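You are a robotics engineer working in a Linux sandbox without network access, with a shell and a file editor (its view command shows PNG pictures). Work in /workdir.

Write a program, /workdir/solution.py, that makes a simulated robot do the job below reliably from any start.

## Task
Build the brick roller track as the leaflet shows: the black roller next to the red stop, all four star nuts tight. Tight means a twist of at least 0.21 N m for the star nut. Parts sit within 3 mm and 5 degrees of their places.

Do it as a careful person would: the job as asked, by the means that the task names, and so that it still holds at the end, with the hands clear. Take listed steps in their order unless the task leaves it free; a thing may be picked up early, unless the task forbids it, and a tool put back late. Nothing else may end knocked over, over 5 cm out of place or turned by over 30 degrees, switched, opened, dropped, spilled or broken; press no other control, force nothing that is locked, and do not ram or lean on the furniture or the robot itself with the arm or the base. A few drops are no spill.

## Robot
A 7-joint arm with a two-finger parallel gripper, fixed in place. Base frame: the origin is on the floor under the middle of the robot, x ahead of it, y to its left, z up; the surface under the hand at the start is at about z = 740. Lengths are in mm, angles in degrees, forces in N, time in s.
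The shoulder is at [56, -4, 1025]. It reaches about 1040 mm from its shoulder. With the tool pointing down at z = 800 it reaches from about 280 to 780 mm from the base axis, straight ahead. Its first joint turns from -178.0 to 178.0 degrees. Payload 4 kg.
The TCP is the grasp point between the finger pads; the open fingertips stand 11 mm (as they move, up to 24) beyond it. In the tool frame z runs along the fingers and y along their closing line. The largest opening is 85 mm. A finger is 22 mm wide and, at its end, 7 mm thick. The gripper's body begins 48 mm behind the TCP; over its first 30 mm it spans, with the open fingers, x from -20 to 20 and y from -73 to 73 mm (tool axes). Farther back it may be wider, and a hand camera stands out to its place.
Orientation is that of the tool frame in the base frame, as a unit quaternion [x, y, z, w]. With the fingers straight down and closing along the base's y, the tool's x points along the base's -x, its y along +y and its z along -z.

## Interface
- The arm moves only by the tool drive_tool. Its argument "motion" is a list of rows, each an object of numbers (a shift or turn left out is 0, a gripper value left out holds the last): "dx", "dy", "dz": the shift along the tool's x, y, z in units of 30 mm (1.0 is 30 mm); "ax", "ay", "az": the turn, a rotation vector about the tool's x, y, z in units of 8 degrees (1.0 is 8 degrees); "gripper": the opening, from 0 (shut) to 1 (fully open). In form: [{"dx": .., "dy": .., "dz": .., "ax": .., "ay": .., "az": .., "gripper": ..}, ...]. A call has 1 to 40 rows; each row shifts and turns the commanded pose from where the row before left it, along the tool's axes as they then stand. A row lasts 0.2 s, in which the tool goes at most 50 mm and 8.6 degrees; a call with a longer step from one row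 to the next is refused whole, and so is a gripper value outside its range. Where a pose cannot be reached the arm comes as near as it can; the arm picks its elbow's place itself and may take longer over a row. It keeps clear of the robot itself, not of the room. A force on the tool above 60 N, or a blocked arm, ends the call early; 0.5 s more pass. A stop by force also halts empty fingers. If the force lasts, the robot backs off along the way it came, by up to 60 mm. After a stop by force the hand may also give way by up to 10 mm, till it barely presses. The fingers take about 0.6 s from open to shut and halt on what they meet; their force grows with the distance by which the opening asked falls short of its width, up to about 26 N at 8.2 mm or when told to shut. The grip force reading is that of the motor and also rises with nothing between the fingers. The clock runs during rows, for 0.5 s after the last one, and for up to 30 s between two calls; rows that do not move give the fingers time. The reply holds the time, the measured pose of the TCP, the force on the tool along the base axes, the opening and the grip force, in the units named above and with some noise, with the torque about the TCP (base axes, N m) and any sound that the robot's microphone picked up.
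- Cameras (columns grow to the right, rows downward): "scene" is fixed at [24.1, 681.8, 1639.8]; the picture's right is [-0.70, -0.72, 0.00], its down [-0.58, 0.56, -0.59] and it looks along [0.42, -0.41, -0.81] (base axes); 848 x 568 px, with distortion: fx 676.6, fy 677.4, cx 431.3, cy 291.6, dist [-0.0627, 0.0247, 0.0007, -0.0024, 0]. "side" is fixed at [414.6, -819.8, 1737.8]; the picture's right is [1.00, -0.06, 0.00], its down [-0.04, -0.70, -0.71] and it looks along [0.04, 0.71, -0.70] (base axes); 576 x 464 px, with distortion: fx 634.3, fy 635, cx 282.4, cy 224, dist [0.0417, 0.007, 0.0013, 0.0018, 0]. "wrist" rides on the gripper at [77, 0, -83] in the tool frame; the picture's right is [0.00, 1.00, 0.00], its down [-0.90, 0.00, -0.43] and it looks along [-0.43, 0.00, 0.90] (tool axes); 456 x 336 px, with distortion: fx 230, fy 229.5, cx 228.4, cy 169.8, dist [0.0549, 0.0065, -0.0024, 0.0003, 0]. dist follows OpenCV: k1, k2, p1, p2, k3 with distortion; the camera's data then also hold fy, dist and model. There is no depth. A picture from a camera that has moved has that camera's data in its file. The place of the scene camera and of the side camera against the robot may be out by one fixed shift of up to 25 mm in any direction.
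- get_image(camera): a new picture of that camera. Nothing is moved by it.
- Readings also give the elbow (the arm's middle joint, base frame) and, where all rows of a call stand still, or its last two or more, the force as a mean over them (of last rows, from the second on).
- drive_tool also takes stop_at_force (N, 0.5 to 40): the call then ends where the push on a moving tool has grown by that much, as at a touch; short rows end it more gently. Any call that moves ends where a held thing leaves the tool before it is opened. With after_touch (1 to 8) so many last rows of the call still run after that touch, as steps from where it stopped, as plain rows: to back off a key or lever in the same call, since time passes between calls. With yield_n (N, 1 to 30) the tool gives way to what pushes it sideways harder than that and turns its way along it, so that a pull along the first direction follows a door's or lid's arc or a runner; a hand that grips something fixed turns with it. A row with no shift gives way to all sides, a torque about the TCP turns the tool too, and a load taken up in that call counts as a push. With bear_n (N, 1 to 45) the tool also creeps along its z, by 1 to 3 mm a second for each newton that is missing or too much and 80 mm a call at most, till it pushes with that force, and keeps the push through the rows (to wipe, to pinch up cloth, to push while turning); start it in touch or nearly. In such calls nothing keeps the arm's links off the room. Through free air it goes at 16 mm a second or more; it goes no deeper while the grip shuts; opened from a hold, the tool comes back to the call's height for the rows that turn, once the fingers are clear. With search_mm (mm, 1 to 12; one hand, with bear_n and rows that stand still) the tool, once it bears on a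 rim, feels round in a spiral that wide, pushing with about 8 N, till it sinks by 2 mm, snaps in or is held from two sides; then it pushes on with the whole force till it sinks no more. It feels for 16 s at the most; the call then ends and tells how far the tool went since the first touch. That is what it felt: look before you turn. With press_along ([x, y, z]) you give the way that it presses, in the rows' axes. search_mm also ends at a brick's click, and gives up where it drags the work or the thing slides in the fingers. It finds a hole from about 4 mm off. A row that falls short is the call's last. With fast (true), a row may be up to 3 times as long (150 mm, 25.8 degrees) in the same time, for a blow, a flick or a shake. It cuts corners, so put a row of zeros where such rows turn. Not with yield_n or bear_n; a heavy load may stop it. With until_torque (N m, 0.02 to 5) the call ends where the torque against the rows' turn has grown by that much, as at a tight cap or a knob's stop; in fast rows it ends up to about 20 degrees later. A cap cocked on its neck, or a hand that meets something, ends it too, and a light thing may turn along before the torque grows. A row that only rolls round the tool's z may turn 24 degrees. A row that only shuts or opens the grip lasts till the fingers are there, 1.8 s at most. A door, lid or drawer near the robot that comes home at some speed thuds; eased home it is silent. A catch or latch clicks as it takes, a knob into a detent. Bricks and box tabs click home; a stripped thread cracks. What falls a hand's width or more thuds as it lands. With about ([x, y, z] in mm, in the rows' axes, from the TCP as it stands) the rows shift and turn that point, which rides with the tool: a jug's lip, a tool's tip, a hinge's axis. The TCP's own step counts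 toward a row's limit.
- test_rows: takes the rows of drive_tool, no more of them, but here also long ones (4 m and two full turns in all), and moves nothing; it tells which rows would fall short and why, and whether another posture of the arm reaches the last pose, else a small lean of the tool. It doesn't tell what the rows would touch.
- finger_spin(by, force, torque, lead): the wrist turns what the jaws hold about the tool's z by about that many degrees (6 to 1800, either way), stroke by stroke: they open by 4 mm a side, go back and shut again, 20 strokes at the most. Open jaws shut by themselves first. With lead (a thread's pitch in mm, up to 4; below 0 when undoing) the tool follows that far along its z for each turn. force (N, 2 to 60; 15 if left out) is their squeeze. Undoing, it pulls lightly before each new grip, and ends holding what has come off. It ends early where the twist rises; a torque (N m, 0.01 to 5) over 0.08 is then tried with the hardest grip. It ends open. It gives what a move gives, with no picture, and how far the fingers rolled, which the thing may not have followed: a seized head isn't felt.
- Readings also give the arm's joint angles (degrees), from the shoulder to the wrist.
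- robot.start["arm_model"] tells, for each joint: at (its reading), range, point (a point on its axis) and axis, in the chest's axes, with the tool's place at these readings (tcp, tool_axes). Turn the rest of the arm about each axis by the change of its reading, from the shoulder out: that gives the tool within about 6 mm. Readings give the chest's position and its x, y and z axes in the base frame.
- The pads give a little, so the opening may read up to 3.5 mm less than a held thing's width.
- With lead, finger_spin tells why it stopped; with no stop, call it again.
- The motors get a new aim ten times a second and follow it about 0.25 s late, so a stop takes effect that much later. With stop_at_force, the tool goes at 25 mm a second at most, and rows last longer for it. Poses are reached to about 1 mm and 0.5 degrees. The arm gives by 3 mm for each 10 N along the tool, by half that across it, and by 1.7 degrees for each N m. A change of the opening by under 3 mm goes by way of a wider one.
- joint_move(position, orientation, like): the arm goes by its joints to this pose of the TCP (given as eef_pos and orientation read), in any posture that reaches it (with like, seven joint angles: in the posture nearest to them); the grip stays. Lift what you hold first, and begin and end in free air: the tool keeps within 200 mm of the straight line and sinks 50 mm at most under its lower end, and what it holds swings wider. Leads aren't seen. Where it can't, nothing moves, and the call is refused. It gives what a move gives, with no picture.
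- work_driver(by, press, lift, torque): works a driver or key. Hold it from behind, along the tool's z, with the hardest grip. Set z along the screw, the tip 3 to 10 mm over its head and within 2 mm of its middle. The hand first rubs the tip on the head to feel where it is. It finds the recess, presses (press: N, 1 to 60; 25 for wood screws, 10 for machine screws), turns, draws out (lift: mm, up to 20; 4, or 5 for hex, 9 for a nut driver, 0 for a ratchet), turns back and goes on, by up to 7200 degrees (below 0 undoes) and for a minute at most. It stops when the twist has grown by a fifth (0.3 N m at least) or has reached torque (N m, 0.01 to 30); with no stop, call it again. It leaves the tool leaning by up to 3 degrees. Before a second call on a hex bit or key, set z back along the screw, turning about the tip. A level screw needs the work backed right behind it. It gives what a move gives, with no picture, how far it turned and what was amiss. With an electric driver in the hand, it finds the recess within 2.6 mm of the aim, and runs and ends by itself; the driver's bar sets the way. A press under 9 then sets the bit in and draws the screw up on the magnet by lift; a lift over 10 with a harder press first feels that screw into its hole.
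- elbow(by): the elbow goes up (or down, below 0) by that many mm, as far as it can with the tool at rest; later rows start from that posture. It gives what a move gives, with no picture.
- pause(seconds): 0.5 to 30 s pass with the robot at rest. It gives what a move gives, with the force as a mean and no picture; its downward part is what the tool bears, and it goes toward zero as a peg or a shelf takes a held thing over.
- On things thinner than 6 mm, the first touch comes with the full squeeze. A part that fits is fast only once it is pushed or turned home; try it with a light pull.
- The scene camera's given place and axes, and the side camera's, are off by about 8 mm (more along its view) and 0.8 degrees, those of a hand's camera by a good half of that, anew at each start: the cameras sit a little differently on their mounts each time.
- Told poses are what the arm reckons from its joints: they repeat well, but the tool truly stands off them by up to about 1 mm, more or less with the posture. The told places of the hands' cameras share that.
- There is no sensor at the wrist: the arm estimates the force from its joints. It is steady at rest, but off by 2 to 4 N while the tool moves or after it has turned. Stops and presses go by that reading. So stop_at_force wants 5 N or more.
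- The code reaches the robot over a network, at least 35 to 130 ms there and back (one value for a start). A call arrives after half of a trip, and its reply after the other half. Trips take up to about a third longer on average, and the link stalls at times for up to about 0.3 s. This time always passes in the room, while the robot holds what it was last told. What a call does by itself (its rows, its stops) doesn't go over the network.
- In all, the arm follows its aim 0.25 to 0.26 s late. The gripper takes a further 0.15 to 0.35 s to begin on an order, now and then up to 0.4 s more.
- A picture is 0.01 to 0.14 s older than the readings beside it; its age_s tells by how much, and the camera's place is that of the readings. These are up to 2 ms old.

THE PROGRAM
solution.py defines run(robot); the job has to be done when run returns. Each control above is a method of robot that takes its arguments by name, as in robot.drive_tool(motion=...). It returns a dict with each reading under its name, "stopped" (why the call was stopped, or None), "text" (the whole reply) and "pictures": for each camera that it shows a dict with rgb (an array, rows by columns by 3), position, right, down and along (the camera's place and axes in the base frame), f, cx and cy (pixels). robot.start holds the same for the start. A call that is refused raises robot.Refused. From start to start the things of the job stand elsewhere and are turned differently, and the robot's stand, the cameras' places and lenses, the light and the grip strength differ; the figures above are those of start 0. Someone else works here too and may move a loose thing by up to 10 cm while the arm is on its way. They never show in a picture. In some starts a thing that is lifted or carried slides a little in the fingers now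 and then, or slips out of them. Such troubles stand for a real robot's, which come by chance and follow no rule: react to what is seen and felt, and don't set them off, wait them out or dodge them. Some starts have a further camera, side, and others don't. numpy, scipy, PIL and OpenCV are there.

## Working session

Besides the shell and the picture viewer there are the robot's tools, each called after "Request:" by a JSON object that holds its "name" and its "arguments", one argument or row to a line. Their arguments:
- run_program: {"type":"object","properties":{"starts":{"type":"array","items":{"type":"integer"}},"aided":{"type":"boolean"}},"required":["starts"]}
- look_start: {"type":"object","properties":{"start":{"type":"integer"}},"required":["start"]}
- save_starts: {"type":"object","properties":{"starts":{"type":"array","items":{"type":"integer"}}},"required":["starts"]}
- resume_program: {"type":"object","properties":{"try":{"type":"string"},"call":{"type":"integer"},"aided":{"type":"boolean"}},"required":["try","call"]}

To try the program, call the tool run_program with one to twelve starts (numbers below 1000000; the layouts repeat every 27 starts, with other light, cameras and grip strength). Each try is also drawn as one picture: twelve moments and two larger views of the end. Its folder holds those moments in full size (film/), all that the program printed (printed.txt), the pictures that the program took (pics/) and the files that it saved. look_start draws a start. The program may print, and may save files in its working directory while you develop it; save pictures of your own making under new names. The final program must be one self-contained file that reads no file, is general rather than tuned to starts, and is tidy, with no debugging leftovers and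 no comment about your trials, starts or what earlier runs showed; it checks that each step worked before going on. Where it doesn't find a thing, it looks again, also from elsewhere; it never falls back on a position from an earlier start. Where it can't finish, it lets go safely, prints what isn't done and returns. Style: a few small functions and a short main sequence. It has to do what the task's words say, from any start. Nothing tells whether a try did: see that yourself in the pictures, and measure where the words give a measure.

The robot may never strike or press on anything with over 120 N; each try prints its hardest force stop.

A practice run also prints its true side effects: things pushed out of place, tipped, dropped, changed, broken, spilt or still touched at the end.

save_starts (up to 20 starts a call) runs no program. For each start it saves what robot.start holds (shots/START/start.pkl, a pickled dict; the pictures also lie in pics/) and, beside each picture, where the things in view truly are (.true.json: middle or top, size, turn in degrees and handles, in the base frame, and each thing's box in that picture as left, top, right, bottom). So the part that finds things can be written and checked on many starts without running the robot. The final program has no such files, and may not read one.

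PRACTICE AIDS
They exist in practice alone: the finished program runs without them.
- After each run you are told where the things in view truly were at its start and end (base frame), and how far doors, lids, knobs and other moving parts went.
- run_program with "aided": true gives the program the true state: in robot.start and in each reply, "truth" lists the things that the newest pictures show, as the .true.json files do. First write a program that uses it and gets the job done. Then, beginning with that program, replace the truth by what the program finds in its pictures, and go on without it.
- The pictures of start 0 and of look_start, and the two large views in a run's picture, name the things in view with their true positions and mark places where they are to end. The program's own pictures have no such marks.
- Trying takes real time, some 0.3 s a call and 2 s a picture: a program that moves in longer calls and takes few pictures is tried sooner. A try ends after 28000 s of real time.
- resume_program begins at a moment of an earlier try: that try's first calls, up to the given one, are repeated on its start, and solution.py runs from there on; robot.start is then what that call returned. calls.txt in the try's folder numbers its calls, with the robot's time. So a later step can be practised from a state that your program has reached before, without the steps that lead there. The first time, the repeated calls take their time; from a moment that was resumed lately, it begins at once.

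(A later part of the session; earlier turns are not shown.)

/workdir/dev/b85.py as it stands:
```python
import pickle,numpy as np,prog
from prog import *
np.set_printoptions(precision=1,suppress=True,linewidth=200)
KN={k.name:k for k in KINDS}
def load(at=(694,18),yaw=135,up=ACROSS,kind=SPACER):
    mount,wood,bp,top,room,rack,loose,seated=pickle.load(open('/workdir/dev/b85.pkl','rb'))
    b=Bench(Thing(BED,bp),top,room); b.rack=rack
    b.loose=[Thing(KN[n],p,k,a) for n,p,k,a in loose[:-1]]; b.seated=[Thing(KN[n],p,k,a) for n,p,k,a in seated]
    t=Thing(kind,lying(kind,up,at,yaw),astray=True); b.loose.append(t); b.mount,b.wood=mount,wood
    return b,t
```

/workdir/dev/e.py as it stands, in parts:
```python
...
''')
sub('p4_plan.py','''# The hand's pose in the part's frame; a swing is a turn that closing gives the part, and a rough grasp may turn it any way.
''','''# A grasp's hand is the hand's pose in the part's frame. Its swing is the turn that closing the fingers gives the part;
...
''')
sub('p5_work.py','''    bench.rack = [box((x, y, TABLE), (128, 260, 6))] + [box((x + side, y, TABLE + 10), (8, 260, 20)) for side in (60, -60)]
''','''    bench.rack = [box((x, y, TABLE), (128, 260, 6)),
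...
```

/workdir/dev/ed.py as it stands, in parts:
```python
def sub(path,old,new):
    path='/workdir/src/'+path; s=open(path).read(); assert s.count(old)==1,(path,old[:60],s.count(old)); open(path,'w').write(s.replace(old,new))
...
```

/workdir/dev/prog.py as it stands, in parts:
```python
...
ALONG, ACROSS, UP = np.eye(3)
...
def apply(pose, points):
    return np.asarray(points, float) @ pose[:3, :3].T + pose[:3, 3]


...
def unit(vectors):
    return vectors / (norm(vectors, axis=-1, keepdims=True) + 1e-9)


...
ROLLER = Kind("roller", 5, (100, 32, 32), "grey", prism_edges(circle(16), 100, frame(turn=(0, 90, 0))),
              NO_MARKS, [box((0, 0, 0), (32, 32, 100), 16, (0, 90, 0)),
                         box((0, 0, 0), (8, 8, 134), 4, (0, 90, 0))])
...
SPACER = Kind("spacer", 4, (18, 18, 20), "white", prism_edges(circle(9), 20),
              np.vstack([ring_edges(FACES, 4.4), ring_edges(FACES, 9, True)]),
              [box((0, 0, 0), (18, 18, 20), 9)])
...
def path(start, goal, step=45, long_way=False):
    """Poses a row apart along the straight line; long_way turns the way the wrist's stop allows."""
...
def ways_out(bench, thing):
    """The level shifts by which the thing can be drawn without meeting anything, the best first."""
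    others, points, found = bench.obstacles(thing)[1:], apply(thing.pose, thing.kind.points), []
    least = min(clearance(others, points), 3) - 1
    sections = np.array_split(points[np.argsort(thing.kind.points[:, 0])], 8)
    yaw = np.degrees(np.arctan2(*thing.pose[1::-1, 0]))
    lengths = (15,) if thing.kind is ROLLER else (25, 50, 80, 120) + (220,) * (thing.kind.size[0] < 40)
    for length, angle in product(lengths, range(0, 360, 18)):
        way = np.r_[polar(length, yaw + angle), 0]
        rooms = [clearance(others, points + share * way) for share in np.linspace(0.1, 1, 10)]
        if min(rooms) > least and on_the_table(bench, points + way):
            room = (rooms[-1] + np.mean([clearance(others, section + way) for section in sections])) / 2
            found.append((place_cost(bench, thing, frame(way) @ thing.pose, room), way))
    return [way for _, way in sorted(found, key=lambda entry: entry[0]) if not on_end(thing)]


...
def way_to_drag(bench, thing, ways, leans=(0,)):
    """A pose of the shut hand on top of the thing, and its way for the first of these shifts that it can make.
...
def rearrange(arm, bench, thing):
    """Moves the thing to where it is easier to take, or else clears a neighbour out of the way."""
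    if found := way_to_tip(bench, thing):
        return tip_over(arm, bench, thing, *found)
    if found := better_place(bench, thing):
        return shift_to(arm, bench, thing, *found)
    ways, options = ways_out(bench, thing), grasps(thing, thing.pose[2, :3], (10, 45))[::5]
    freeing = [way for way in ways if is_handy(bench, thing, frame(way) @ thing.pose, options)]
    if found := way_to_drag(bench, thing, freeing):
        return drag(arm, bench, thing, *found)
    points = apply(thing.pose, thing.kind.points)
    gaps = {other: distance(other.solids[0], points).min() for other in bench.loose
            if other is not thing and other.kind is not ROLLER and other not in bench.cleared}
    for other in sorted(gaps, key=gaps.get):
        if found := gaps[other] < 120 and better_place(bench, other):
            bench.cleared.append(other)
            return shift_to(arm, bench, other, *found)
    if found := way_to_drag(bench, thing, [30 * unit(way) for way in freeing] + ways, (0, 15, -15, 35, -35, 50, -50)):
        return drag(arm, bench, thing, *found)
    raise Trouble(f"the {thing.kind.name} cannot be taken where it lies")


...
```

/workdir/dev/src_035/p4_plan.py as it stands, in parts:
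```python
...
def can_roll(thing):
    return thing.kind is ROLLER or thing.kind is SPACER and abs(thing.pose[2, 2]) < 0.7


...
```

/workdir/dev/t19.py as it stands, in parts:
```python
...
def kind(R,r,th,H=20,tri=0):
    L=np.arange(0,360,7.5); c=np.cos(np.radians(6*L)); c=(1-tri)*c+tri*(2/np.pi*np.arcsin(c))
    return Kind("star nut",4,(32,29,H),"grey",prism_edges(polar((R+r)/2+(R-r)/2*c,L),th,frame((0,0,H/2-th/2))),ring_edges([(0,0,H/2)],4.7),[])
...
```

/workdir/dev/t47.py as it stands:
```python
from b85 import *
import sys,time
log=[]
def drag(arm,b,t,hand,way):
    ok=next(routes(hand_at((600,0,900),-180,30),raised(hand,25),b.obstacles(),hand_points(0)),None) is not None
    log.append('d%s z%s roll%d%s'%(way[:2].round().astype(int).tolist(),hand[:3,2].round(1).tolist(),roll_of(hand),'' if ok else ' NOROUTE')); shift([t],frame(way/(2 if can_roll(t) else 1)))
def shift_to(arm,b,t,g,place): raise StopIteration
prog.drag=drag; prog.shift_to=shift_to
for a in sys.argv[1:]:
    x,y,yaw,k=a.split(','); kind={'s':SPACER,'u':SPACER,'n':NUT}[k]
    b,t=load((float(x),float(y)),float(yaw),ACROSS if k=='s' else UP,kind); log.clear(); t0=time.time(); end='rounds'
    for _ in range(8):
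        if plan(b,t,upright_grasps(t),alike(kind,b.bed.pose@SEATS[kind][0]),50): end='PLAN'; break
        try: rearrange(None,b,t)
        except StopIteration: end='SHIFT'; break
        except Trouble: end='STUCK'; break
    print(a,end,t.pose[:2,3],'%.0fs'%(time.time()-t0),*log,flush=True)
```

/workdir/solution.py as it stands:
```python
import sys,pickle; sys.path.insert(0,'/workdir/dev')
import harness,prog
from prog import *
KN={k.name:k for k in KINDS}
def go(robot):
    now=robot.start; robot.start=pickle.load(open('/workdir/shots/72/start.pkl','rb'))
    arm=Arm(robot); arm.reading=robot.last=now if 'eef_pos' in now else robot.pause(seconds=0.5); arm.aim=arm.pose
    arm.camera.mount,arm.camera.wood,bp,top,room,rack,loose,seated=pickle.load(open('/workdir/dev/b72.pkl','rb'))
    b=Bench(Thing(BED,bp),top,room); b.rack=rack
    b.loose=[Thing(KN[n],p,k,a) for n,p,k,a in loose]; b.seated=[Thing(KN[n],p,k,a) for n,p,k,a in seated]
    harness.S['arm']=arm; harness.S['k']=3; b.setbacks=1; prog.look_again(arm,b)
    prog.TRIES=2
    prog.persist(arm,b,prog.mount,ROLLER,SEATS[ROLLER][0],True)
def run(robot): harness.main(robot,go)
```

```bash
cd /workdir/dev; R=$(ls ../runs | tail -1); echo $R; grep -v "^  #\|  fit \|NONE" ../runs/$R/log.txt | cut -c1-150 | head -40;  grep "^  #" ../runs/$R/log.txt | grep -B2 -A4 "force': 8" | head -30 | sed -e 's/j\[[^]]*\]//' -e 's/ T\[[^]]*\]//' -e 's/  */ /g' | cut -c1-130
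```

```text
058_start72
UNWIND
  SIGHT 29s roller q0.79 [453. 281. 767.] [0.03 0.   1.  ]
    lie 1.2s roller 7 q0.77 from [453. 281. 767.] at [453.6 281.  766.6] up [0. 0. 1.] yaw 0 err [-0.4  0.  -2.4]
STOCK 30.7s [('rail', 547, 576, 747, 0), ('rail', 544, -90, 747, 171), (' bar', 557, 536, 745, 177), (' bar', 547, -24, 745, 0), ('ller', 453, 199, 75
STEP 50 roller 1
DRAG roller [454. 281. 767.] up [0. 0. 1.] -> [-9. 28.  0.]
    lie 0.9s roller 5 q0.75 from [449. 296. 767.] at [451.6 287.2 767.5] up [0. 0. 1.] yaw 0 err [-0.4  0.2 -1.5]
DRAG roller [452. 287. 767.] up [0. 0. 1.] -> [ 9. 29.  0.]
    lie 0.9s roller 5 q0.76 from [455. 303. 767.] at [456.8 302.8 758. ] up [0. 0. 1.] yaw -0 err [-0.2  0.8 -1. ]
  plan 0.1s roller [456.8  302.81 757.99] cost -60 tilt 10/9 swing 0 head -180/-179 hold [-1.35 -0.   20.76]
    lineup
    off [[0.3, -0.2, 6.7], [0.3, -0.3, 6.6]] defl [ 0.3 -0.3  0.6]
    off [[0.0, 0.1, -0.9], [0.0, 0.1, -1.0]] defl [-0.   0.1  2.7]
 #52 11 t316 [455.5, 275.4, 891.0] F[0.2, 0.4, 0.0] w0.0 
 #53 7 t318 [455.4, 275.0, 830.9] F[0.7, -0.7, -0.1] w0.0 
 #54 11 t320 [455.5, 274.6, 808.4] F[-1.2, 1.4, 1.1] w0.0 {'stop_at_force': 8} stopped in row 9: the force on the tool changed by 
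 #55 10 t323 [447.0, 304.4, 806.0] F[2.6, -1.1, 2.4] w0.0 {'stop_at_force': 35} 
 #56 3 t324 [447.0, 304.4, 806.1] F[0.6, -2.1, 0.4] w0.0 
 #57 11 t327 [446.8, 304.4, 890.8] F[-0.7, -2.0, 0.4] w0.0 
 #59 13 t330 [450.3, 291.5, 884.8] F[0.4, -0.5, -1.5] w85.3 
--
 #74 11 t358 [449.9, 281.2, 891.7] F[-0.6, -1.5, -0.5] w0.0 
 #75 7 t360 [449.7, 280.5, 831.7] F[0.5, -0.8, -0.1] w0.0 
 #76 11 t362 [450.3, 280.8, 808.7] F[-0.4, -1.5, 0.7] w0.0 {'stop_at_force': 8} stopped in row 9: the force on the tool changed by
 #77 10 t365 [456.3, 313.0, 806.6] F[-3.3, 2.0, 4.9] w0.0 {'stop_at_force': 35} 
 #78 3 t366 [455.1, 313.2, 806.2] F[0.6, 0.5, -0.6] w0.0 
 #79 11 t368 [455.5, 313.9, 891.2] F[0.0, 0.9, -0.8] w0.0 
 #81 13 t372 [456.0, 299.5, 885.7] F[0.8, 0.2, -1.3] w85.3 
```

```bash
cd /workdir; python3 - <<'E'
import sys; sys.path.insert(0,'dev')
from ed import *
sub('p4_plan.py',"(25, 50, 80, 120) + (220,) * (thing.kind.size[0] < 40)","(25, 50, 80, 120) if thing.kind.size[0] > 40 else (15, 40, 80, 220)")
sub('p4_plan.py',"    lengths = (15,) if thing.kind is ROLLER else (25, 50, 80, 120) if thing.kind.size[0] > 40 else (15, 40, 80, 220)\n    for length, angle in product(lengths, range(0, 360, 18)):\n",
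"    lengths = (25, 50, 80, 120) if thing.kind.size[0] > 40 else (15, 40, 80, 120, 220)\n    for length, angle in product((15,) if thing.kind is ROLLER else lengths, range(0, 360, 18)):\n")
sub('p5_work.py',"    if found := way_to_drag(bench, thing, [30 * unit(way) for way in freeing] + ways, (0, 15, -15, 35, -35, 50, -50)):\n",
"    beginnings = [30 * unit(way) for way in freeing]\n    if found := way_to_drag(bench, thing, beginnings + ways, leans=(0, 15, -15, 35, -35, 50, -50)):\n")
E
sh dev/build.sh; cp dev/prog.py solution.py; diff dev/solution_053.py solution.py; awk 'length>120' solution.py | wc -l; python3 -m pyflakes solution.py 2>&1 | head; cd dev; export OMP_NUM_THREADS=1; (timeout 100 python3 t47.py 695,18,45,s 700,20,0,n > m1.txt 2>&1 &); timeout 100 python3 t47.py 705,270,0,s 704,140,0,n > m2.txt 2>&1; cat m1.txt m2.txt | cut -c1-300; cd ..; rm -rf __pycache__
```

```text
1085c1085,1086
<     for length, angle in product((15,) if can_roll(thing) else (25, 50, 80, 120), range(0, 360, 18)):
---
>     lengths = (25, 50, 80, 120) if thing.kind.size[0] > 40 else (15, 40, 80, 120, 220)
>     for length, angle in product((15,) if thing.kind is ROLLER else lengths, range(0, 360, 18)):
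1094,1104c1095,1120
< def way_to_drag(bench, thing, ways):
<     """A pose of the shut hand on top of the thing, and its way for the first of these shifts that it can make."""
<     others, half = bench.obstacles(thing), thing.kind.size[0] / 2
<     for way in ways:
<         way = way * (2 if can_roll(thing) else 1)
<         for tilt, along, yaw in product(range(0, 61, 15), (0, 0.4, -0.4, 0.9, -0.9), range(0, 360, 30)):
<             spot = apply(thing.pose, ALONG * along * half)
<             top = next(h for h in range(60, -1, -1) if clearance(thing.solids, (spot + h * UP)[None]) < 1)
<             hand = hand_at(spot + (top + 11 * np.sin(np.radians(tilt))) * UP, yaw, tilt) @ frame((0, 0, -fingertip(0)))
<             if roll_of(hand) < 110 and all(hand_fits(frame(k * way) @ hand, 0, others, 40, 2) for k in (0, 0.5, 1)):
<                 return hand, way
---
> def touches(bench, thing, leans):
>     """Poses of the shut hand on top of the thing, leaning sideways by one of these angles; the most upright first."""
>     others, half, found = bench.obstacles(thing), thing.kind.size[0] / 2, []
>     for along in (0,) if thing.kind is SPACER else (0, 0.4, -0.4, 0.9, -0.9):
>         spot = apply(thing.pose, ALONG * along * half)
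>         top = next(h for h in range(60, -1, -1) if clearance(thing.solids, (spot + h * UP)[None]) < 1)
>         for tilt, lean, yaw in product((-10, 0, 15, 30, 45, 60), leans, range(0, 360, 15)):
>             corner = (-11 * np.sign(tilt), 7 * np.sign(lean), fingertip(0))  # the lowest one of the fingertips
>             hand = hand_at(spot + top * UP, yaw, tilt) @ frame(turn=(lean, 0, 0)) @ inv(frame(corner))
>             if hand_fits(hand, 0, others, LOOK, 1):
>                 found.append((abs(tilt) + 2 * abs(lean) + 15 * abs(along) + 4 * strain(hand) + bench.whim(), hand))
>     return [hand for _, hand in sorted(found, key=lambda entry: entry[0])]
> 
> 
> def way_to_drag(bench, thing, ways, leans=(0,)):
>     """A pose of the shut hand on top of the thing, and its way for the first of these shifts that it can make.
> 
>     What rolls under the fingertips is drawn only a little way at a time, from just behind its top.
>     """
>     others = bench.obstacles(thing)
>     for way, hand in product(ways, touches(bench, thing, leans)):
>         if can_roll(thing):
>             way, hand = 30 * unit(way), frame(-6 * unit(way)) @ hand
>         end = frame(way) @ hand
>         if all(hand_fits(pose, 0, others, LOOK, 1) for pose in (end, *path(end, hand, 15))):
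>             return hand, way
1106a1123
> 
1152c1169,1170
<     return look_from(arm, bench, [hand_at(at, bearing(at) - yaw, tilt) @ frame((0, 0, -50)) for yaw, tilt in stands])
---
>     return look_from(arm, bench, [hand_at(at, bearing(at) - yaw, tilt) @ frame((0, 0, -back))
>                                   for back, (yaw, tilt) in product((50, 100), stands)])
1526c1544,1545
<     travel(arm, bench, raised(hand, 25), 0, [hand, frame(way) @ hand])
---
>     travel(arm, bench, raised(hand, LOOK), 0, [hand, frame(way) @ hand])
>     arm.go(raised(hand, 25), 15, rest=2)
1533c1552
<     arm.rise(40, 10, rest=2)
---
>     arm.rise(LOOK, 10, rest=2)
1543,1545c1562,1564
<     ways = ways_out(bench, thing)
<     if found := way_to_drag(bench, thing, (way for way in ways if is_handy(
<             bench, thing, frame(way) @ thing.pose, grasps(thing, thing.pose[2, :3], (10, 45))[::5]))):
---
>     ways, options = ways_out(bench, thing), grasps(thing, thing.pose[2, :3], (10, 45))[::5]
>     freeing = [way for way in ways if is_handy(bench, thing, frame(way) @ thing.pose, options)]
>     if found := way_to_drag(bench, thing, freeing):
1554c1573,1574
<     if found := way_to_drag(bench, thing, ways):
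---
>     beginnings = [30 * unit(way) for way in freeing]
>     if found := way_to_drag(bench, thing, beginnings + ways, leans=(0, 15, -15, 35, -35, 50, -50)):
0
python3.13: No module named pyflakes
695,18,45,s STUCK [695.  18.] 9s
700,20,0,n PLAN [700. -10.] 15s d[0, -30] z[0.2, 0.7, -0.6] roll5
705,270,0,s STUCK [705. 270.] 8s
```

```bash
cd /workdir; python3 - <<'E'
import sys; sys.path.insert(0,'dev')
from ed import *
sub('p4_plan.py','''    for along in (0,) if thing.kind is SPACER else (0, 0.4, -0.4, 0.9, -0.9):
        spot = apply(thing.pose, ALONG * along * half)
''','''    ridge = UP if thing.kind is SPACER and can_roll(thing) else ALONG
    for along in (0, 0.4, -0.4, 0.9, -0.9):
        spot = apply(thing.pose, ridge * along * half)
''')
E
sh dev/build.sh; cd dev; export OMP_NUM_THREADS=1; (timeout 150 python3 t47.py 695,18,45,s 695,18,135,s 709,2,45,s > m1.txt 2>&1 &); timeout 150 python3 t47.py 705,270,0,s 712,275,60,s 712,60,90,s > m2.txt 2>&1; sleep 10; cat m1.txt m2.txt | cut -c1-300
```

```text
695,18,45,s SHIFT [697.3 -26.4] 34s d[5, -30] z[0.2, 0.7, -0.6] roll6 d[5, -30] z[0.2, 0.8, -0.5] roll100 d[-5, -30] z[0.2, 0.7, -0.7] roll96
695,18,135,s SHIFT [692.9 -25. ] 37s d[5, -30] z[0.1, 0.8, -0.6] roll148 d[5, -30] z[0.1, 0.6, -0.8] roll0 d[-14, -27] z[0.1, 0.5, -0.9] roll90
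709,2,45,s SHIFT [700.7 -23.4] 21s d[5, -30] z[0.2, 0.8, -0.5] roll100 d[-21, -21] z[0.4, 0.6, -0.7] roll80
705,270,0,s SHIFT [682.3 324.9] 41s d[-9, 29] z[0.1, 0.2, -1.0] roll149 d[-9, 29] z[0.4, -0.4, -0.8] roll5 d[-9, 29] z[0.1, -0.3, -1.0] roll29 d[-18, 24] z[-0.0, -0.0, -1.0] roll63
712,275,60,s SHIFT [691.3 311.1] 28s d[-12, 27] z[0.2, -0.3, -1.0] roll147 d[-3, 30] z[0.2, -0.0, -1.0] roll139 d[-26, 15] z[0.6, -0.6, -0.5] roll93
```

```bash
cd /workdir; pkill -f t47.py; cp dev/prog.py solution.py; cp -r src dev/src_059; cp solution.py dev/solution_059.py; python3 -c "import solution; print('ok')"; rm -rf __pycache__; awk 'length>120' solution.py | wc -l; grep -n "open(\|pickle\|truth" solution.py
```

```text
ok
0
```

Request:
{"name": "run_program", "arguments": {
  "starts": [90,91,92,93,94,95,96,97,98,99,100,101]
}}

```text
start 90: the program ran to its end; ended at 2172 s after 1284 calls; force stops 0; side effects: none; picture: runs/059_start90/film.png
truly, at the start (base frame, mm): track bed middle [569.0, 172.0, 791.0], turned -90.0 degrees; slotted side plate middle [475.0, 416.0, 760.0], turned -9.0 degrees; keeper bar middle [498.0, 475.0, 745.0], turned 0.0 degrees; guide rail middle [466.0, 522.0, 747.0], turned -5.0 degrees; slotted side plate middle [476.0, -34.0, 760.0], turned 1.0 degrees; keeper bar middle [591.0, -78.0, 745.0], turned -3.0 degrees; guide rail middle [555.0, -155.0, 747.0], turned -6.0 degrees; steel roller middle [405.0, 201.0, 759.0], turned -90.0 degrees; steel roller middle [405.0, 149.0, 759.0], turned -90.0 degrees; steel roller middle [405.0, 97.0, 759.0], turned -90.0 degrees; steel roller middle [405.0, 304.0, 759.0], turned -90.0 degrees; brake roller middle [405.0, 253.0, 759.0], turned -90.0 degrees; end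 stop middle [421.0, 40.0, 775.0], turned -84.0 degrees; spacer middle [494.0, 614.0, 750.0], turned -100.0 degrees; spacer middle [333.0, 25.0, 750.0], turned 14.0 degrees; spacer middle [433.0, 713.0, 750.0], turned -170.0 degrees
truly, at the end (base frame, mm): track bed middle [548.0, 171.0, 791.0], turned -91.0 degrees; slotted side plate middle [611.0, 171.0, 768.0], turned 89.0 degrees; keeper bar middle [611.0, 170.0, 793.0], turned 89.0 degrees; guide rail middle [610.0, 170.0, 825.0], turned 89.0 degrees; slotted side plate middle [486.0, 172.0, 768.0], turned 89.0 degrees; keeper bar middle [486.0, 173.0, 793.0], turned 89.0 degrees; guide rail middle [486.0, 172.0, 825.0], turned 89.0 degrees; steel roller middle [549.0, 223.0, 778.0], turned -91.0 degrees; steel roller middle [548.0, 171.0, 778.0], turned -90.0 degrees; steel roller middle [548.0, 120.0, 778.0], turned -91.0 degrees; steel roller middle [550.0, 275.0, 778.0], turned -90.0 degrees; brake roller middle [547.0, 67.0, 778.0], turned -90.0 degrees; end stop middle [547.0, 29.0, 783.0], turned -91.0 degrees; spacer middle [612.0, 305.0, 808.0], turned 172.0 degrees; spacer middle [484.0, 37.0, 808.0], turned 80.0 degrees; spacer middle [608.0, 36.0, 808.0], turned 116.0 degrees
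The track is built.

start 91: the program ran to its end; ended at 2153 s after 1225 calls; force stops 0; side effects: none; picture: runs/059_start91/film.png
truly, at the start (base frame, mm): track bed middle [572.0, 286.0, 791.0], turned -90.0 degrees; slotted side plate middle [452.0, 501.0, 760.0], turned 175.0 degrees; keeper bar middle [515.0, 575.0, 745.0], turned -5.0 degrees; guide rail middle [607.0, 666.0, 747.0], turned 5.0 degrees; slotted side plate middle [485.0, 70.0, 760.0], turned -1.0 degrees; keeper bar middle [513.0, 25.0, 745.0], turned -1.0 degrees; guide rail middle [550.0, -17.0, 747.0], turned 1.0 degrees; steel roller middle [405.0, 301.0, 759.0], turned -90.0 degrees; steel roller middle [405.0, 249.0, 759.0], turned -90.0 degrees; steel roller middle [405.0, 197.0, 759.0], turned -90.0 degrees; steel roller middle [405.0, 404.0, 759.0], turned -90.0 degrees; brake roller middle [405.0, 353.0, 759.0], turned -90.0 degrees; end stop middle [401.0, 134.0, 775.0], turned -102.0 degrees; spacer middle [301.0, 372.0, 750.0], turned -60.0 degrees; spacer middle [321.0, -24.0, 750.0], turned -180.0 degrees; spacer middle [428.0, 694.0, 750.0], turned -145.0 degrees
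truly, at the end (base frame, mm): track bed middle [551.0, 284.0, 791.0], turned -91.0 degrees; slotted side plate middle [614.0, 283.0, 768.0], turned -91.0 degrees; keeper bar middle [614.0, 283.0, 793.0], turned 89.0 degrees; guide rail middle [613.0, 283.0, 825.0], turned 89.0 degrees; slotted side plate middle [489.0, 285.0, 768.0], turned 89.0 degrees; keeper bar middle [489.0, 285.0, 793.0], turned 89.0 degrees; guide rail middle [490.0, 285.0, 825.0], turned 89.0 degrees; steel roller middle [552.0, 285.0, 778.0], turned -91.0 degrees; steel roller middle [551.0, 232.0, 778.0], turned -90.0 degrees; steel roller middle [552.0, 388.0, 778.0], turned -91.0 degrees; steel roller middle [551.0, 336.0, 778.0], turned -91.0 degrees; brake roller middle [550.0, 180.0, 778.0], turned -91.0 degrees; end stop middle [549.0, 142.0, 783.0], turned -90.0 degrees; spacer middle [615.0, 418.0, 808.0], turned -152.0 degrees; spacer middle [488.0, 149.0, 808.0], turned 81.0 degrees; spacer middle [491.0, 419.0, 808.0], turned 126.0 degrees
The track is built.

start 92: the program ran to its end; ended at 2211 s after 1220 calls; force stops 0; side effects: none; picture: runs/059_start92/film.png
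truly, at the start (base frame, mm): track bed middle [577.0, 299.0, 791.0], turned -90.0 degrees; slotted side plate middle [518.0, 564.0, 760.0], turned 10.0 degrees; keeper bar middle [486.0, 682.0, 745.0], turned 0.0 degrees; guide rail middle [511.0, 642.0, 747.0], turned 1.0 degrees; slotted side plate middle [497.0, 68.0, 760.0], turned 0.0 degrees; keeper bar middle [575.0, 23.0, 745.0], turned -2.0 degrees; guide rail middle [598.0, -40.0, 747.0], turned -8.0 degrees; steel roller middle [405.0, 301.0, 759.0], turned -90.0 degrees; steel roller middle [405.0, 249.0, 759.0], turned -90.0 degrees; steel roller middle [405.0, 197.0, 759.0], turned -90.0 degrees; steel roller middle [405.0, 404.0, 759.0], turned -90.0 degrees; brake roller middle [405.0, 353.0, 759.0], turned -90.0 degrees; end stop middle [434.0, 128.0, 775.0], turned -115.0 degrees; spacer middle [489.0, 754.0, 750.0], turned -11.0 degrees; spacer middle [455.0, -106.0, 750.0], turned 114.0 degrees; spacer middle [398.0, 476.0, 750.0], turned 96.0 degrees
truly, at the end (base frame, mm): track bed middle [549.0, 298.0, 791.0], turned -91.0 degrees; slotted side plate middle [611.0, 297.0, 768.0], turned 89.0 degrees; keeper bar middle [611.0, 297.0, 793.0], turned 89.0 degrees; guide rail middle [487.0, 300.0, 825.0], turned 89.0 degrees; slotted side plate middle [486.0, 299.0, 768.0], turned 89.0 degrees; keeper bar middle [487.0, 300.0, 793.0], turned 89.0 degrees; guide rail middle [610.0, 297.0, 825.0], turned 89.0 degrees; steel roller middle [549.0, 298.0, 778.0], turned -91.0 degrees; steel roller middle [547.0, 246.0, 778.0], turned -92.0 degrees; steel roller middle [551.0, 402.0, 778.0], turned -91.0 degrees; steel roller middle [550.0, 350.0, 778.0], turned -91.0 degrees; brake roller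 middle [546.0, 194.0, 778.0], turned -91.0 degrees; end stop middle [547.0, 157.0, 783.0], turned -91.0 degrees; spacer middle [490.0, 434.0, 808.0], turned -100.0 degrees; spacer middle [607.0, 161.0, 808.0], turned 125.0 degrees; spacer middle [613.0, 431.0, 808.0], turned 8.0 degrees
The track is built.

start 93: the program ran to its end; ended at 2051 s after 1236 calls; force stops 0; side effects: none; picture: runs/059_start93/film.png
truly, at the start (base frame, mm): track bed middle [673.0, 272.0, 791.0], turned -92.0 degrees; slotted side plate middle [586.0, 472.0, 760.0], turned -1.0 degrees; keeper bar middle [568.0, 527.0, 745.0], turned 6.0 degrees; guide rail middle [669.0, 601.0, 747.0], turned -6.0 degrees; slotted side plate middle [572.0, 27.0, 760.0], turned 0.0 degrees; keeper bar middle [603.0, -32.0, 745.0], turned 1.0 degrees; guide rail middle [586.0, -80.0, 747.0], turned -2.0 degrees; steel roller middle [505.0, 251.0, 759.0], turned -90.0 degrees; steel roller middle [505.0, 199.0, 759.0], turned -90.0 degrees; steel roller middle [505.0, 147.0, 759.0], turned -90.0 degrees; steel roller middle [505.0, 353.0, 759.0], turned -90.0 degrees; brake roller middle [505.0, 303.0, 759.0], turned -90.0 degrees; end stop middle [545.0, 76.0, 775.0], turned -95.0 degrees; spacer middle [434.0, 618.0, 750.0], turned -162.0 degrees; spacer middle [440.0, 90.0, 750.0], turned 146.0 degrees; spacer middle [481.0, 595.0, 750.0], turned -87.0 degrees
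truly, at the end (base frame, mm): track bed middle [654.0, 270.0, 791.0], turned -93.0 degrees; slotted side plate middle [592.0, 273.0, 768.0], turned 87.0 degrees; keeper bar middle [593.0, 272.0, 793.0], turned 87.0 degrees; guide rail middle [593.0, 273.0, 825.0], turned 87.0 degrees; slotted side plate middle [717.0, 267.0, 768.0], turned 87.0 degrees; keeper bar middle [717.0, 268.0, 793.0], turned 87.0 degrees; guide rail middle [716.0, 267.0, 825.0], turned 87.0 degrees; steel roller middle [654.0, 271.0, 778.0], turned -93.0 degrees; steel roller middle [652.0, 218.0, 778.0], turned -93.0 degrees; steel roller middle [660.0, 374.0, 778.0], turned -93.0 degrees; steel roller middle [657.0, 322.0, 778.0], turned -93.0 degrees; brake roller middle [650.0, 166.0, 778.0], turned -93.0 degrees; end stop middle [648.0, 128.0, 783.0], turned -92.0 degrees; spacer middle [599.0, 408.0, 808.0], turned 106.0 degrees; spacer middle [587.0, 138.0, 808.0], turned 84.0 degrees; spacer middle [723.0, 402.0, 808.0], turned -138.0 degrees
The track is built.

start 94: the program ran to its end; ended at 2905 s after 2372 calls; force stops 0; side effects: none; picture: runs/059_start94/film.png
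truly, at the start (base frame, mm): track bed middle [678.0, 200.0, 791.0], turned -90.0 degrees; slotted side plate middle [597.0, 422.0, 760.0], turned 5.0 degrees; keeper bar middle [628.0, 479.0, 745.0], turned 1.0 degrees; guide rail middle [450.0, 654.0, 747.0], turned 88.0 degrees; slotted side plate middle [412.0, 221.0, 760.0], turned 91.0 degrees; keeper bar middle [673.0, -101.0, 745.0], turned -6.0 degrees; guide rail middle [671.0, -192.0, 747.0], turned -2.0 degrees; steel roller middle [505.0, 201.0, 759.0], turned -90.0 degrees; steel roller middle [505.0, 149.0, 759.0], turned -90.0 degrees; steel roller middle [505.0, 97.0, 759.0], turned -90.0 degrees; steel roller middle [505.0, 304.0, 759.0], turned -90.0 degrees; brake roller middle [505.0, 253.0, 759.0], turned -90.0 degrees; end stop middle [517.0, 36.0, 775.0], turned -78.0 degrees; spacer middle [568.0, 355.0, 750.0], turned -115.0 degrees; spacer middle [429.0, -43.0, 750.0], turned -23.0 degrees; spacer middle [852.0, 583.0, 750.0], turned 1.0 degrees
truly, at the end (base frame, mm): track bed middle [659.0, 198.0, 791.0], turned -90.0 degrees; slotted side plate middle [721.0, 197.0, 768.0], turned 90.0 degrees; keeper bar middle [597.0, 197.0, 793.0], turned 90.0 degrees; guide rail middle [399.0, 646.0, 749.0], turned 100.0 degrees; slotted side plate middle [596.0, 198.0, 768.0], turned 90.0 degrees; keeper bar middle [720.0, 197.0, 793.0], turned 90.0 degrees; guide rail middle [597.0, 198.0, 825.0], turned 90.0 degrees; steel roller middle [659.0, 198.0, 778.0], turned -90.0 degrees; steel roller middle [659.0, 146.0, 778.0], turned -90.0 degrees; steel roller middle [659.0, 302.0, 778.0], turned -90.0 degrees; steel roller middle [658.0, 249.0, 778.0], turned -90.0 degrees; brake roller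 middle [658.0, 94.0, 778.0], turned -90.0 degrees; end stop middle [659.0, 56.0, 783.0], turned -90.0 degrees; spacer middle [722.0, 333.0, 808.0], turned -84.0 degrees; spacer middle [721.0, 63.0, 808.0], turned -44.0 degrees; spacer middle [597.0, 333.0, 808.0], turned -66.0 degrees
Trouble: the spacer is not where it was seen
Trouble: stopped in row 1: the held thing left the tool; the commanded pose is now the measured one
Trouble: the guide rail cannot be brought to its seat
Trouble: the guide rail cannot be brought to its seat
Trouble: the guide rail cannot be brought to its seat
Trouble: the guide rail cannot be brought to its seat
Trouble: the guide rail cannot be brought to its seat
Trouble: no guide rail was found
Trouble: no guide rail was found
Trouble: no guide rail was found
Trouble: no guide rail was found
Stopped (too many tries). Not done: guide rail 2, star nut 1, tightening star nut 1, measuring the bed after star nut 1, star nut 2, tightening star nut 2, measuring the bed after star nut 2, star nut 3, tightening star nut 3, measuring the bed after star nut 3, star nut 4, tightening star nut 4, measuring the bed after star nut 4

start 95: the program ran to its end; ended at 2517 s after 1367 calls; force stops 0; side effects: none; picture: runs/059_start95/film.png
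truly, at the start (base frame, mm): track bed middle [569.0, 237.0, 791.0], turned -89.0 degrees; slotted side plate middle [478.0, 474.0, 760.0], turned -5.0 degrees; keeper bar middle [505.0, 533.0, 745.0], turned -1.0 degrees; guide rail middle [503.0, 582.0, 747.0], turned -2.0 degrees; slotted side plate middle [501.0, 30.0, 760.0], turned 2.0 degrees; keeper bar middle [479.0, -17.0, 745.0], turned -2.0 degrees; guide rail middle [551.0, -75.0, 747.0], turned -5.0 degrees; steel roller middle [405.0, 251.0, 759.0], turned -90.0 degrees; steel roller middle [405.0, 199.0, 759.0], turned -90.0 degrees; steel roller middle [405.0, 147.0, 759.0], turned -90.0 degrees; steel roller middle [405.0, 354.0, 759.0], turned -90.0 degrees; brake roller middle [405.0, 303.0, 759.0], turned -90.0 degrees; end stop middle [417.0, 105.0, 775.0], turned -90.0 degrees; spacer middle [631.0, 739.0, 750.0], turned 63.0 degrees; spacer middle [413.0, -220.0, 750.0], turned 88.0 degrees; spacer middle [753.0, 651.0, 750.0], turned 10.0 degrees
truly, at the end (base frame, mm): track bed middle [551.0, 237.0, 791.0], turned -89.0 degrees; slotted side plate middle [613.0, 238.0, 768.0], turned 91.0 degrees; keeper bar middle [612.0, 238.0, 793.0], turned 91.0 degrees; guide rail middle [612.0, 237.0, 825.0], turned 91.0 degrees; slotted side plate middle [488.0, 236.0, 768.0], turned 91.0 degrees; keeper bar middle [488.0, 235.0, 793.0], turned 91.0 degrees; guide rail middle [489.0, 236.0, 825.0], turned 91.0 degrees; steel roller middle [551.0, 238.0, 778.0], turned -89.0 degrees; steel roller middle [551.0, 185.0, 778.0], turned -89.0 degrees; steel roller middle [549.0, 341.0, 778.0], turned -90.0 degrees; steel roller middle [550.0, 289.0, 778.0], turned -89.0 degrees; brake roller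 middle [552.0, 133.0, 778.0], turned -89.0 degrees; end stop middle [554.0, 95.0, 783.0], turned -89.0 degrees; spacer middle [611.0, 372.0, 808.0], turned -19.0 degrees; spacer middle [615.0, 102.0, 808.0], turned 96.0 degrees; spacer middle [492.0, 100.0, 808.0], turned -63.0 degrees
Trouble: stopped in row 1: the held thing left the tool; the commanded pose is now the measured one
The track is built.

start 96: the program ran to its end; ended at 2145 s after 1220 calls; force stops 0; side effects: none; picture: runs/059_start96/film.png
truly, at the start (base frame, mm): track bed middle [625.0, 292.0, 791.0], turned -89.0 degrees; slotted side plate middle [526.0, 546.0, 760.0], turned -7.0 degrees; keeper bar middle [577.0, 779.0, 745.0], turned 178.0 degrees; guide rail middle [589.0, 621.0, 747.0], turned 8.0 degrees; slotted side plate middle [635.0, 60.0, 760.0], turned 0.0 degrees; keeper bar middle [558.0, 14.0, 745.0], turned 2.0 degrees; guide rail middle [556.0, -34.0, 747.0], turned 0.0 degrees; steel roller middle [455.0, 301.0, 759.0], turned -90.0 degrees; steel roller middle [455.0, 249.0, 759.0], turned -90.0 degrees; steel roller middle [455.0, 197.0, 759.0], turned -90.0 degrees; steel roller middle [455.0, 404.0, 759.0], turned -90.0 degrees; brake roller middle [455.0, 353.0, 759.0], turned -90.0 degrees; end stop middle [443.0, 123.0, 775.0], turned -100.0 degrees; spacer middle [600.0, 701.0, 750.0], turned 128.0 degrees; spacer middle [517.0, 129.0, 750.0], turned 141.0 degrees; spacer middle [409.0, 492.0, 750.0], turned 104.0 degrees
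truly, at the end (base frame, mm): track bed middle [601.0, 290.0, 791.0], turned -89.0 degrees; slotted side plate middle [664.0, 291.0, 768.0], turned 91.0 degrees; keeper bar middle [664.0, 291.0, 793.0], turned -89.0 degrees; guide rail middle [663.0, 291.0, 825.0], turned 91.0 degrees; slotted side plate middle [539.0, 288.0, 768.0], turned 91.0 degrees; keeper bar middle [540.0, 288.0, 793.0], turned 91.0 degrees; guide rail middle [540.0, 288.0, 825.0], turned 91.0 degrees; steel roller middle [601.0, 290.0, 778.0], turned -88.0 degrees; steel roller middle [602.0, 238.0, 778.0], turned -88.0 degrees; steel roller middle [599.0, 394.0, 778.0], turned -88.0 degrees; steel roller middle [600.0, 342.0, 778.0], turned -89.0 degrees; brake roller middle [603.0, 185.0, 778.0], turned -88.0 degrees; end stop middle [605.0, 148.0, 783.0], turned -89.0 degrees; spacer middle [536.0, 424.0, 808.0], turned 40.0 degrees; spacer middle [543.0, 154.0, 808.0], turned 99.0 degrees; spacer middle [660.0, 427.0, 808.0], turned 34.0 degrees
The track is built.

start 97: the program ran to its end; ended at 2024 s after 1192 calls; force stops 0; side effects: none; picture: runs/059_start97/film.png
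truly, at the start (base frame, mm): track bed middle [575.0, 171.0, 791.0], turned -87.0 degrees; slotted side plate middle [471.0, 389.0, 760.0], turned 1.0 degrees; keeper bar middle [532.0, 433.0, 745.0], turned -1.0 degrees; guide rail middle [353.0, 608.0, 747.0], turned -104.0 degrees; slotted side plate middle [480.0, -61.0, 760.0], turned -3.0 degrees; keeper bar middle [479.0, -127.0, 745.0], turned -1.0 degrees; guide rail middle [501.0, -170.0, 747.0], turned -1.0 degrees; steel roller middle [405.0, 151.0, 759.0], turned -90.0 degrees; steel roller middle [405.0, 99.0, 759.0], turned -90.0 degrees; steel roller middle [405.0, 47.0, 759.0], turned -90.0 degrees; steel roller middle [405.0, 254.0, 759.0], turned -90.0 degrees; brake roller middle [405.0, 203.0, 759.0], turned -90.0 degrees; end stop middle [411.0, -8.0, 775.0], turned -76.0 degrees; spacer middle [752.0, 560.0, 750.0], turned 91.0 degrees; spacer middle [358.0, -226.0, 750.0], turned 112.0 degrees; spacer middle [645.0, 634.0, 750.0], turned -5.0 degrees
truly, at the end (base frame, mm): track bed middle [554.0, 170.0, 791.0], turned -88.0 degrees; slotted side plate middle [491.0, 169.0, 768.0], turned 92.0 degrees; keeper bar middle [491.0, 168.0, 793.0], turned 92.0 degrees; guide rail middle [616.0, 173.0, 825.0], turned -88.0 degrees; slotted side plate middle [616.0, 173.0, 768.0], turned 92.0 degrees; keeper bar middle [615.0, 173.0, 793.0], turned 92.0 degrees; guide rail middle [492.0, 169.0, 825.0], turned 92.0 degrees; steel roller middle [553.0, 171.0, 778.0], turned -88.0 degrees; steel roller middle [555.0, 119.0, 778.0], turned -88.0 degrees; steel roller middle [550.0, 274.0, 778.0], turned -88.0 degrees; steel roller middle [552.0, 223.0, 778.0], turned -88.0 degrees; brake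 roller middle [558.0, 66.0, 778.0], turned -88.0 degrees; end stop middle [559.0, 29.0, 783.0], turned -89.0 degrees; spacer middle [611.0, 308.0, 808.0], turned 3.0 degrees; spacer middle [496.0, 33.0, 808.0], turned 125.0 degrees; spacer middle [487.0, 303.0, 808.0], turned -95.0 degrees
The track is built.

start 98: the program ran to its end; ended at 2341 s after 1350 calls; force stops 0; side effects: none; picture: runs/059_start98/film.png
truly, at the start (base frame, mm): track bed middle [622.0, 265.0, 791.0], turned -91.0 degrees; slotted side plate middle [543.0, 468.0, 760.0], turned 3.0 degrees; keeper bar middle [543.0, 527.0, 745.0], turned 4.0 degrees; guide rail middle [548.0, 575.0, 747.0], turned 0.0 degrees; slotted side plate middle [574.0, 7.0, 760.0], turned 0.0 degrees; keeper bar middle [541.0, -39.0, 745.0], turned 1.0 degrees; guide rail middle [606.0, -89.0, 747.0], turned -5.0 degrees; steel roller middle [455.0, 251.0, 759.0], turned -90.0 degrees; steel roller middle [455.0, 199.0, 759.0], turned -90.0 degrees; steel roller middle [455.0, 147.0, 759.0], turned -90.0 degrees; steel roller middle [455.0, 354.0, 759.0], turned -90.0 degrees; brake roller middle [455.0, 303.0, 759.0], turned -90.0 degrees; end stop middle [415.0, 61.0, 775.0], turned -92.0 degrees; spacer middle [429.0, 767.0, 750.0], turned 57.0 degrees; spacer middle [496.0, 89.0, 750.0], turned -178.0 degrees; spacer middle [414.0, 618.0, 750.0], turned 95.0 degrees
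truly, at the end (base frame, mm): track bed middle [600.0, 263.0, 791.0], turned -91.0 degrees; slotted side plate middle [538.0, 264.0, 768.0], turned 89.0 degrees; keeper bar middle [538.0, 265.0, 793.0], turned 89.0 degrees; guide rail middle [538.0, 265.0, 825.0], turned 89.0 degrees; slotted side plate middle [663.0, 262.0, 768.0], turned 89.0 degrees; keeper bar middle [663.0, 263.0, 793.0], turned 89.0 degrees; guide rail middle [662.0, 262.0, 825.0], turned 89.0 degrees; steel roller middle [600.0, 264.0, 778.0], turned -91.0 degrees; steel roller middle [600.0, 212.0, 778.0], turned -91.0 degrees; steel roller middle [602.0, 367.0, 778.0], turned -91.0 degrees; steel roller middle [601.0, 315.0, 778.0], turned -91.0 degrees; brake roller middle [598.0, 159.0, 778.0], turned -91.0 degrees; end stop middle [597.0, 121.0, 783.0], turned -91.0 degrees; spacer middle [541.0, 400.0, 808.0], turned -60.0 degrees; spacer middle [536.0, 129.0, 808.0], turned 144.0 degrees; spacer middle [664.0, 398.0, 808.0], turned 7.0 degrees
Trouble: the star nut is not where it was seen
Trouble: stopped in row 12: the held thing left the tool; the commanded pose is now the measured one
The track is built.

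start 99: the program ran to its end; ended at 2110 s after 1349 calls; force stops 0; side effects: none; picture: runs/059_start99/film.png
truly, at the start (base frame, mm): track bed middle [615.0, 271.0, 791.0], turned -89.0 degrees; slotted side plate middle [538.0, 482.0, 760.0], turned 2.0 degrees; keeper bar middle [558.0, 535.0, 745.0], turned -3.0 degrees; guide rail middle [548.0, 575.0, 747.0], turned 0.0 degrees; slotted side plate middle [526.0, 24.0, 760.0], turned 6.0 degrees; keeper bar middle [548.0, -25.0, 745.0], turned 0.0 degrees; guide rail middle [545.0, -89.0, 747.0], turned -9.0 degrees; steel roller middle [455.0, 251.0, 759.0], turned -90.0 degrees; steel roller middle [455.0, 199.0, 759.0], turned -90.0 degrees; steel roller middle [455.0, 147.0, 759.0], turned -90.0 degrees; steel roller middle [455.0, 354.0, 759.0], turned -90.0 degrees; brake roller middle [455.0, 303.0, 759.0], turned -90.0 degrees; end stop middle [421.0, 98.0, 775.0], turned -84.0 degrees; spacer middle [736.0, 703.0, 750.0], turned 173.0 degrees; spacer middle [561.0, -192.0, 750.0], turned -142.0 degrees; spacer middle [643.0, 620.0, 750.0], turned 145.0 degrees
truly, at the end (base frame, mm): track bed middle [600.0, 270.0, 791.0], turned -90.0 degrees; slotted side plate middle [537.0, 270.0, 768.0], turned 90.0 degrees; keeper bar middle [648.0, -367.0, 748.0], turned 12.0 degrees; guide rail middle [548.0, 575.0, 747.0], turned 0.0 degrees; slotted side plate middle [663.0, 270.0, 768.0], turned 90.0 degrees; keeper bar middle [538.0, 270.0, 793.0], turned 90.0 degrees; guide rail middle [545.0, -89.0, 747.0], turned -9.0 degrees; steel roller middle [600.0, 270.0, 778.0], turned -90.0 degrees; steel roller middle [600.0, 218.0, 778.0], turned -90.0 degrees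; steel roller middle [599.0, 374.0, 778.0], turned -90.0 degrees; steel roller middle [600.0, 322.0, 778.0], turned -90.0 degrees; brake roller middle [601.0, 166.0, 778.0], turned 90.0 degrees; end stop middle [600.0, 128.0, 783.0], turned -90.0 degrees; spacer middle [736.0, 703.0, 750.0], turned 173.0 degrees; spacer middle [561.0, -192.0, 750.0], turned -142.0 degrees; spacer middle [643.0, 620.0, 750.0], turned 145.0 degrees
Trouble: stopped in row 5: the held thing left the tool; the commanded pose is now the measured one
Trouble: stopped in row 7: the held thing left the tool; the commanded pose is now the measured one
Trouble: stopped in row 1: the held thing left the tool; the commanded pose is now the measured one
Trouble: the keeper bar cannot be brought to its seat
Trouble: no keeper bar was found
Trouble: no keeper bar was found
Trouble: no keeper bar was found
Trouble: no keeper bar was found
Trouble: no keeper bar was found
Trouble: no keeper bar was found
Trouble: no keeper bar was found
Trouble: no keeper bar was found
Trouble: no keeper bar was found
Trouble: no keeper bar was found
Stopped (too many tries). Not done: keeper bar 2, spacer 1, spacer 2, spacer 3, spacer 4, guide rail 1, guide rail 2, star nut 1, tightening star nut 1, measuring the bed after star nut 1, star nut 2, tightening star nut 2, measuring the bed after star nut 2, star nut 3, tightening star nut 3, measuring the bed after star nut 3, star nut 4, tightening star nut 4, measuring the bed after star nut 4

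start 100: the program ran to its end; ended at 2558 s after 1449 calls; force stops 0; side effects: none; picture: runs/059_start100/film.png
truly, at the start (base frame, mm): track bed middle [670.0, 199.0, 791.0], turned -91.0 degrees; slotted side plate middle [564.0, 416.0, 760.0], turned -2.0 degrees; keeper bar middle [582.0, 463.0, 745.0], turned -2.0 degrees; guide rail middle [621.0, 530.0, 747.0], turned -5.0 degrees; slotted side plate middle [577.0, -16.0, 760.0], turned -2.0 degrees; keeper bar middle [609.0, -80.0, 745.0], turned -177.0 degrees; guide rail middle [615.0, -121.0, 747.0], turned 0.0 degrees; steel roller middle [505.0, 201.0, 759.0], turned -90.0 degrees; steel roller middle [505.0, 149.0, 759.0], turned -90.0 degrees; steel roller middle [505.0, 97.0, 759.0], turned -90.0 degrees; steel roller middle [505.0, 304.0, 759.0], turned -90.0 degrees; brake roller middle [505.0, 253.0, 759.0], turned -90.0 degrees; end stop middle [504.0, 44.0, 775.0], turned -84.0 degrees; spacer middle [621.0, 596.0, 750.0], turned -116.0 degrees; spacer middle [754.0, -229.0, 750.0], turned -92.0 degrees; spacer middle [584.0, 623.0, 750.0], turned 179.0 degrees
truly, at the end (base frame, mm): track bed middle [649.0, 198.0, 791.0], turned -91.0 degrees; slotted side plate middle [711.0, 197.0, 768.0], turned 89.0 degrees; keeper bar middle [587.0, 199.0, 793.0], turned 88.0 degrees; guide rail middle [711.0, 197.0, 825.0], turned 88.0 degrees; slotted side plate middle [586.0, 199.0, 768.0], turned 89.0 degrees; keeper bar middle [711.0, 196.0, 793.0], turned -91.0 degrees; guide rail middle [587.0, 199.0, 825.0], turned 89.0 degrees; steel roller middle [650.0, 198.0, 778.0], turned -91.0 degrees; steel roller middle [647.0, 146.0, 778.0], turned -91.0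 degrees; steel roller middle [652.0, 302.0, 778.0], turned -91.0 degrees; steel roller middle [650.0, 250.0, 778.0], turned -91.0 degrees; brake roller middle [646.0, 93.0, 778.0], turned -91.0 degrees; end stop middle [646.0, 56.0, 783.0], turned -91.0 degrees; spacer middle [714.0, 331.0, 808.0], turned 156.0 degrees; spacer middle [708.0, 62.0, 808.0], turned -85.0 degrees; spacer middle [591.0, 335.0, 808.0], turned 86.0 degrees
Trouble: the roller does not go down
Trouble: stopped in row 9: the held thing left the tool; the commanded pose is now the measured one
Trouble: stopped in row 13: the held thing left the tool; the commanded pose is now the measured one
The track is built.

start 101: the program ran to its end; ended at 2226 s after 1281 calls; force stops 0; side effects: none; picture: runs/059_start101/film.png
truly, at the start (base frame, mm): track bed middle [616.0, 285.0, 791.0], turned -89.0 degrees; slotted side plate middle [539.0, 489.0, 760.0], turned -1.0 degrees; keeper bar middle [534.0, 536.0, 745.0], turned 0.0 degrees; guide rail middle [548.0, 575.0, 747.0], turned 0.0 degrees; slotted side plate middle [517.0, 43.0, 760.0], turned -1.0 degrees; keeper bar middle [518.0, -39.0, 745.0], turned -2.0 degrees; guide rail middle [673.0, -248.0, 747.0], turned 178.0 degrees; steel roller middle [455.0, 251.0, 759.0], turned -90.0 degrees; steel roller middle [455.0, 199.0, 759.0], turned -90.0 degrees; steel roller middle [455.0, 147.0, 759.0], turned -90.0 degrees; steel roller middle [455.0, 354.0, 759.0], turned -90.0 degrees; brake roller middle [455.0, 303.0, 759.0], turned -90.0 degrees; end stop middle [452.0, 87.0, 775.0], turned -104.0 degrees; spacer middle [409.0, 775.0, 750.0], turned -31.0 degrees; spacer middle [504.0, -135.0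, 750.0], turned 1.0 degrees; spacer middle [462.0, 450.0, 750.0], turned -56.0 degrees
truly, at the end (base frame, mm): track bed middle [601.0, 284.0, 791.0], turned -89.0 degrees; slotted side plate middle [538.0, 283.0, 768.0], turned 91.0 degrees; keeper bar middle [538.0, 283.0, 793.0], turned 91.0 degrees; guide rail middle [539.0, 283.0, 825.0], turned 91.0 degrees; slotted side plate middle [663.0, 285.0, 768.0], turned 91.0 degrees; keeper bar middle [663.0, 285.0, 793.0], turned 91.0 degrees; guide rail middle [663.0, 285.0, 825.0], turned -89.0 degrees; steel roller middle [602.0, 232.0, 778.0], turned -88.0 degrees; steel roller middle [600.0, 336.0, 778.0], turned -89.0 degrees; steel roller middle [599.0, 388.0, 778.0], turned -89.0 degrees; steel roller middle [601.0, 284.0, 778.0], turned -89.0 degrees; brake roller middle [602.0, 180.0, 778.0], turned -89.0 degrees; end stop middle [603.0, 142.0, 783.0], turned -89.0 degrees; spacer middle [536.0, 418.0, 808.0], turned -120.0 degrees; spacer middle [666.0, 150.0, 808.0], turned 12.0 degrees; spacer middle [660.0, 421.0, 808.0], turned -121.0 degrees
Trouble: the spacer is not where it was seen
The track is built.
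```

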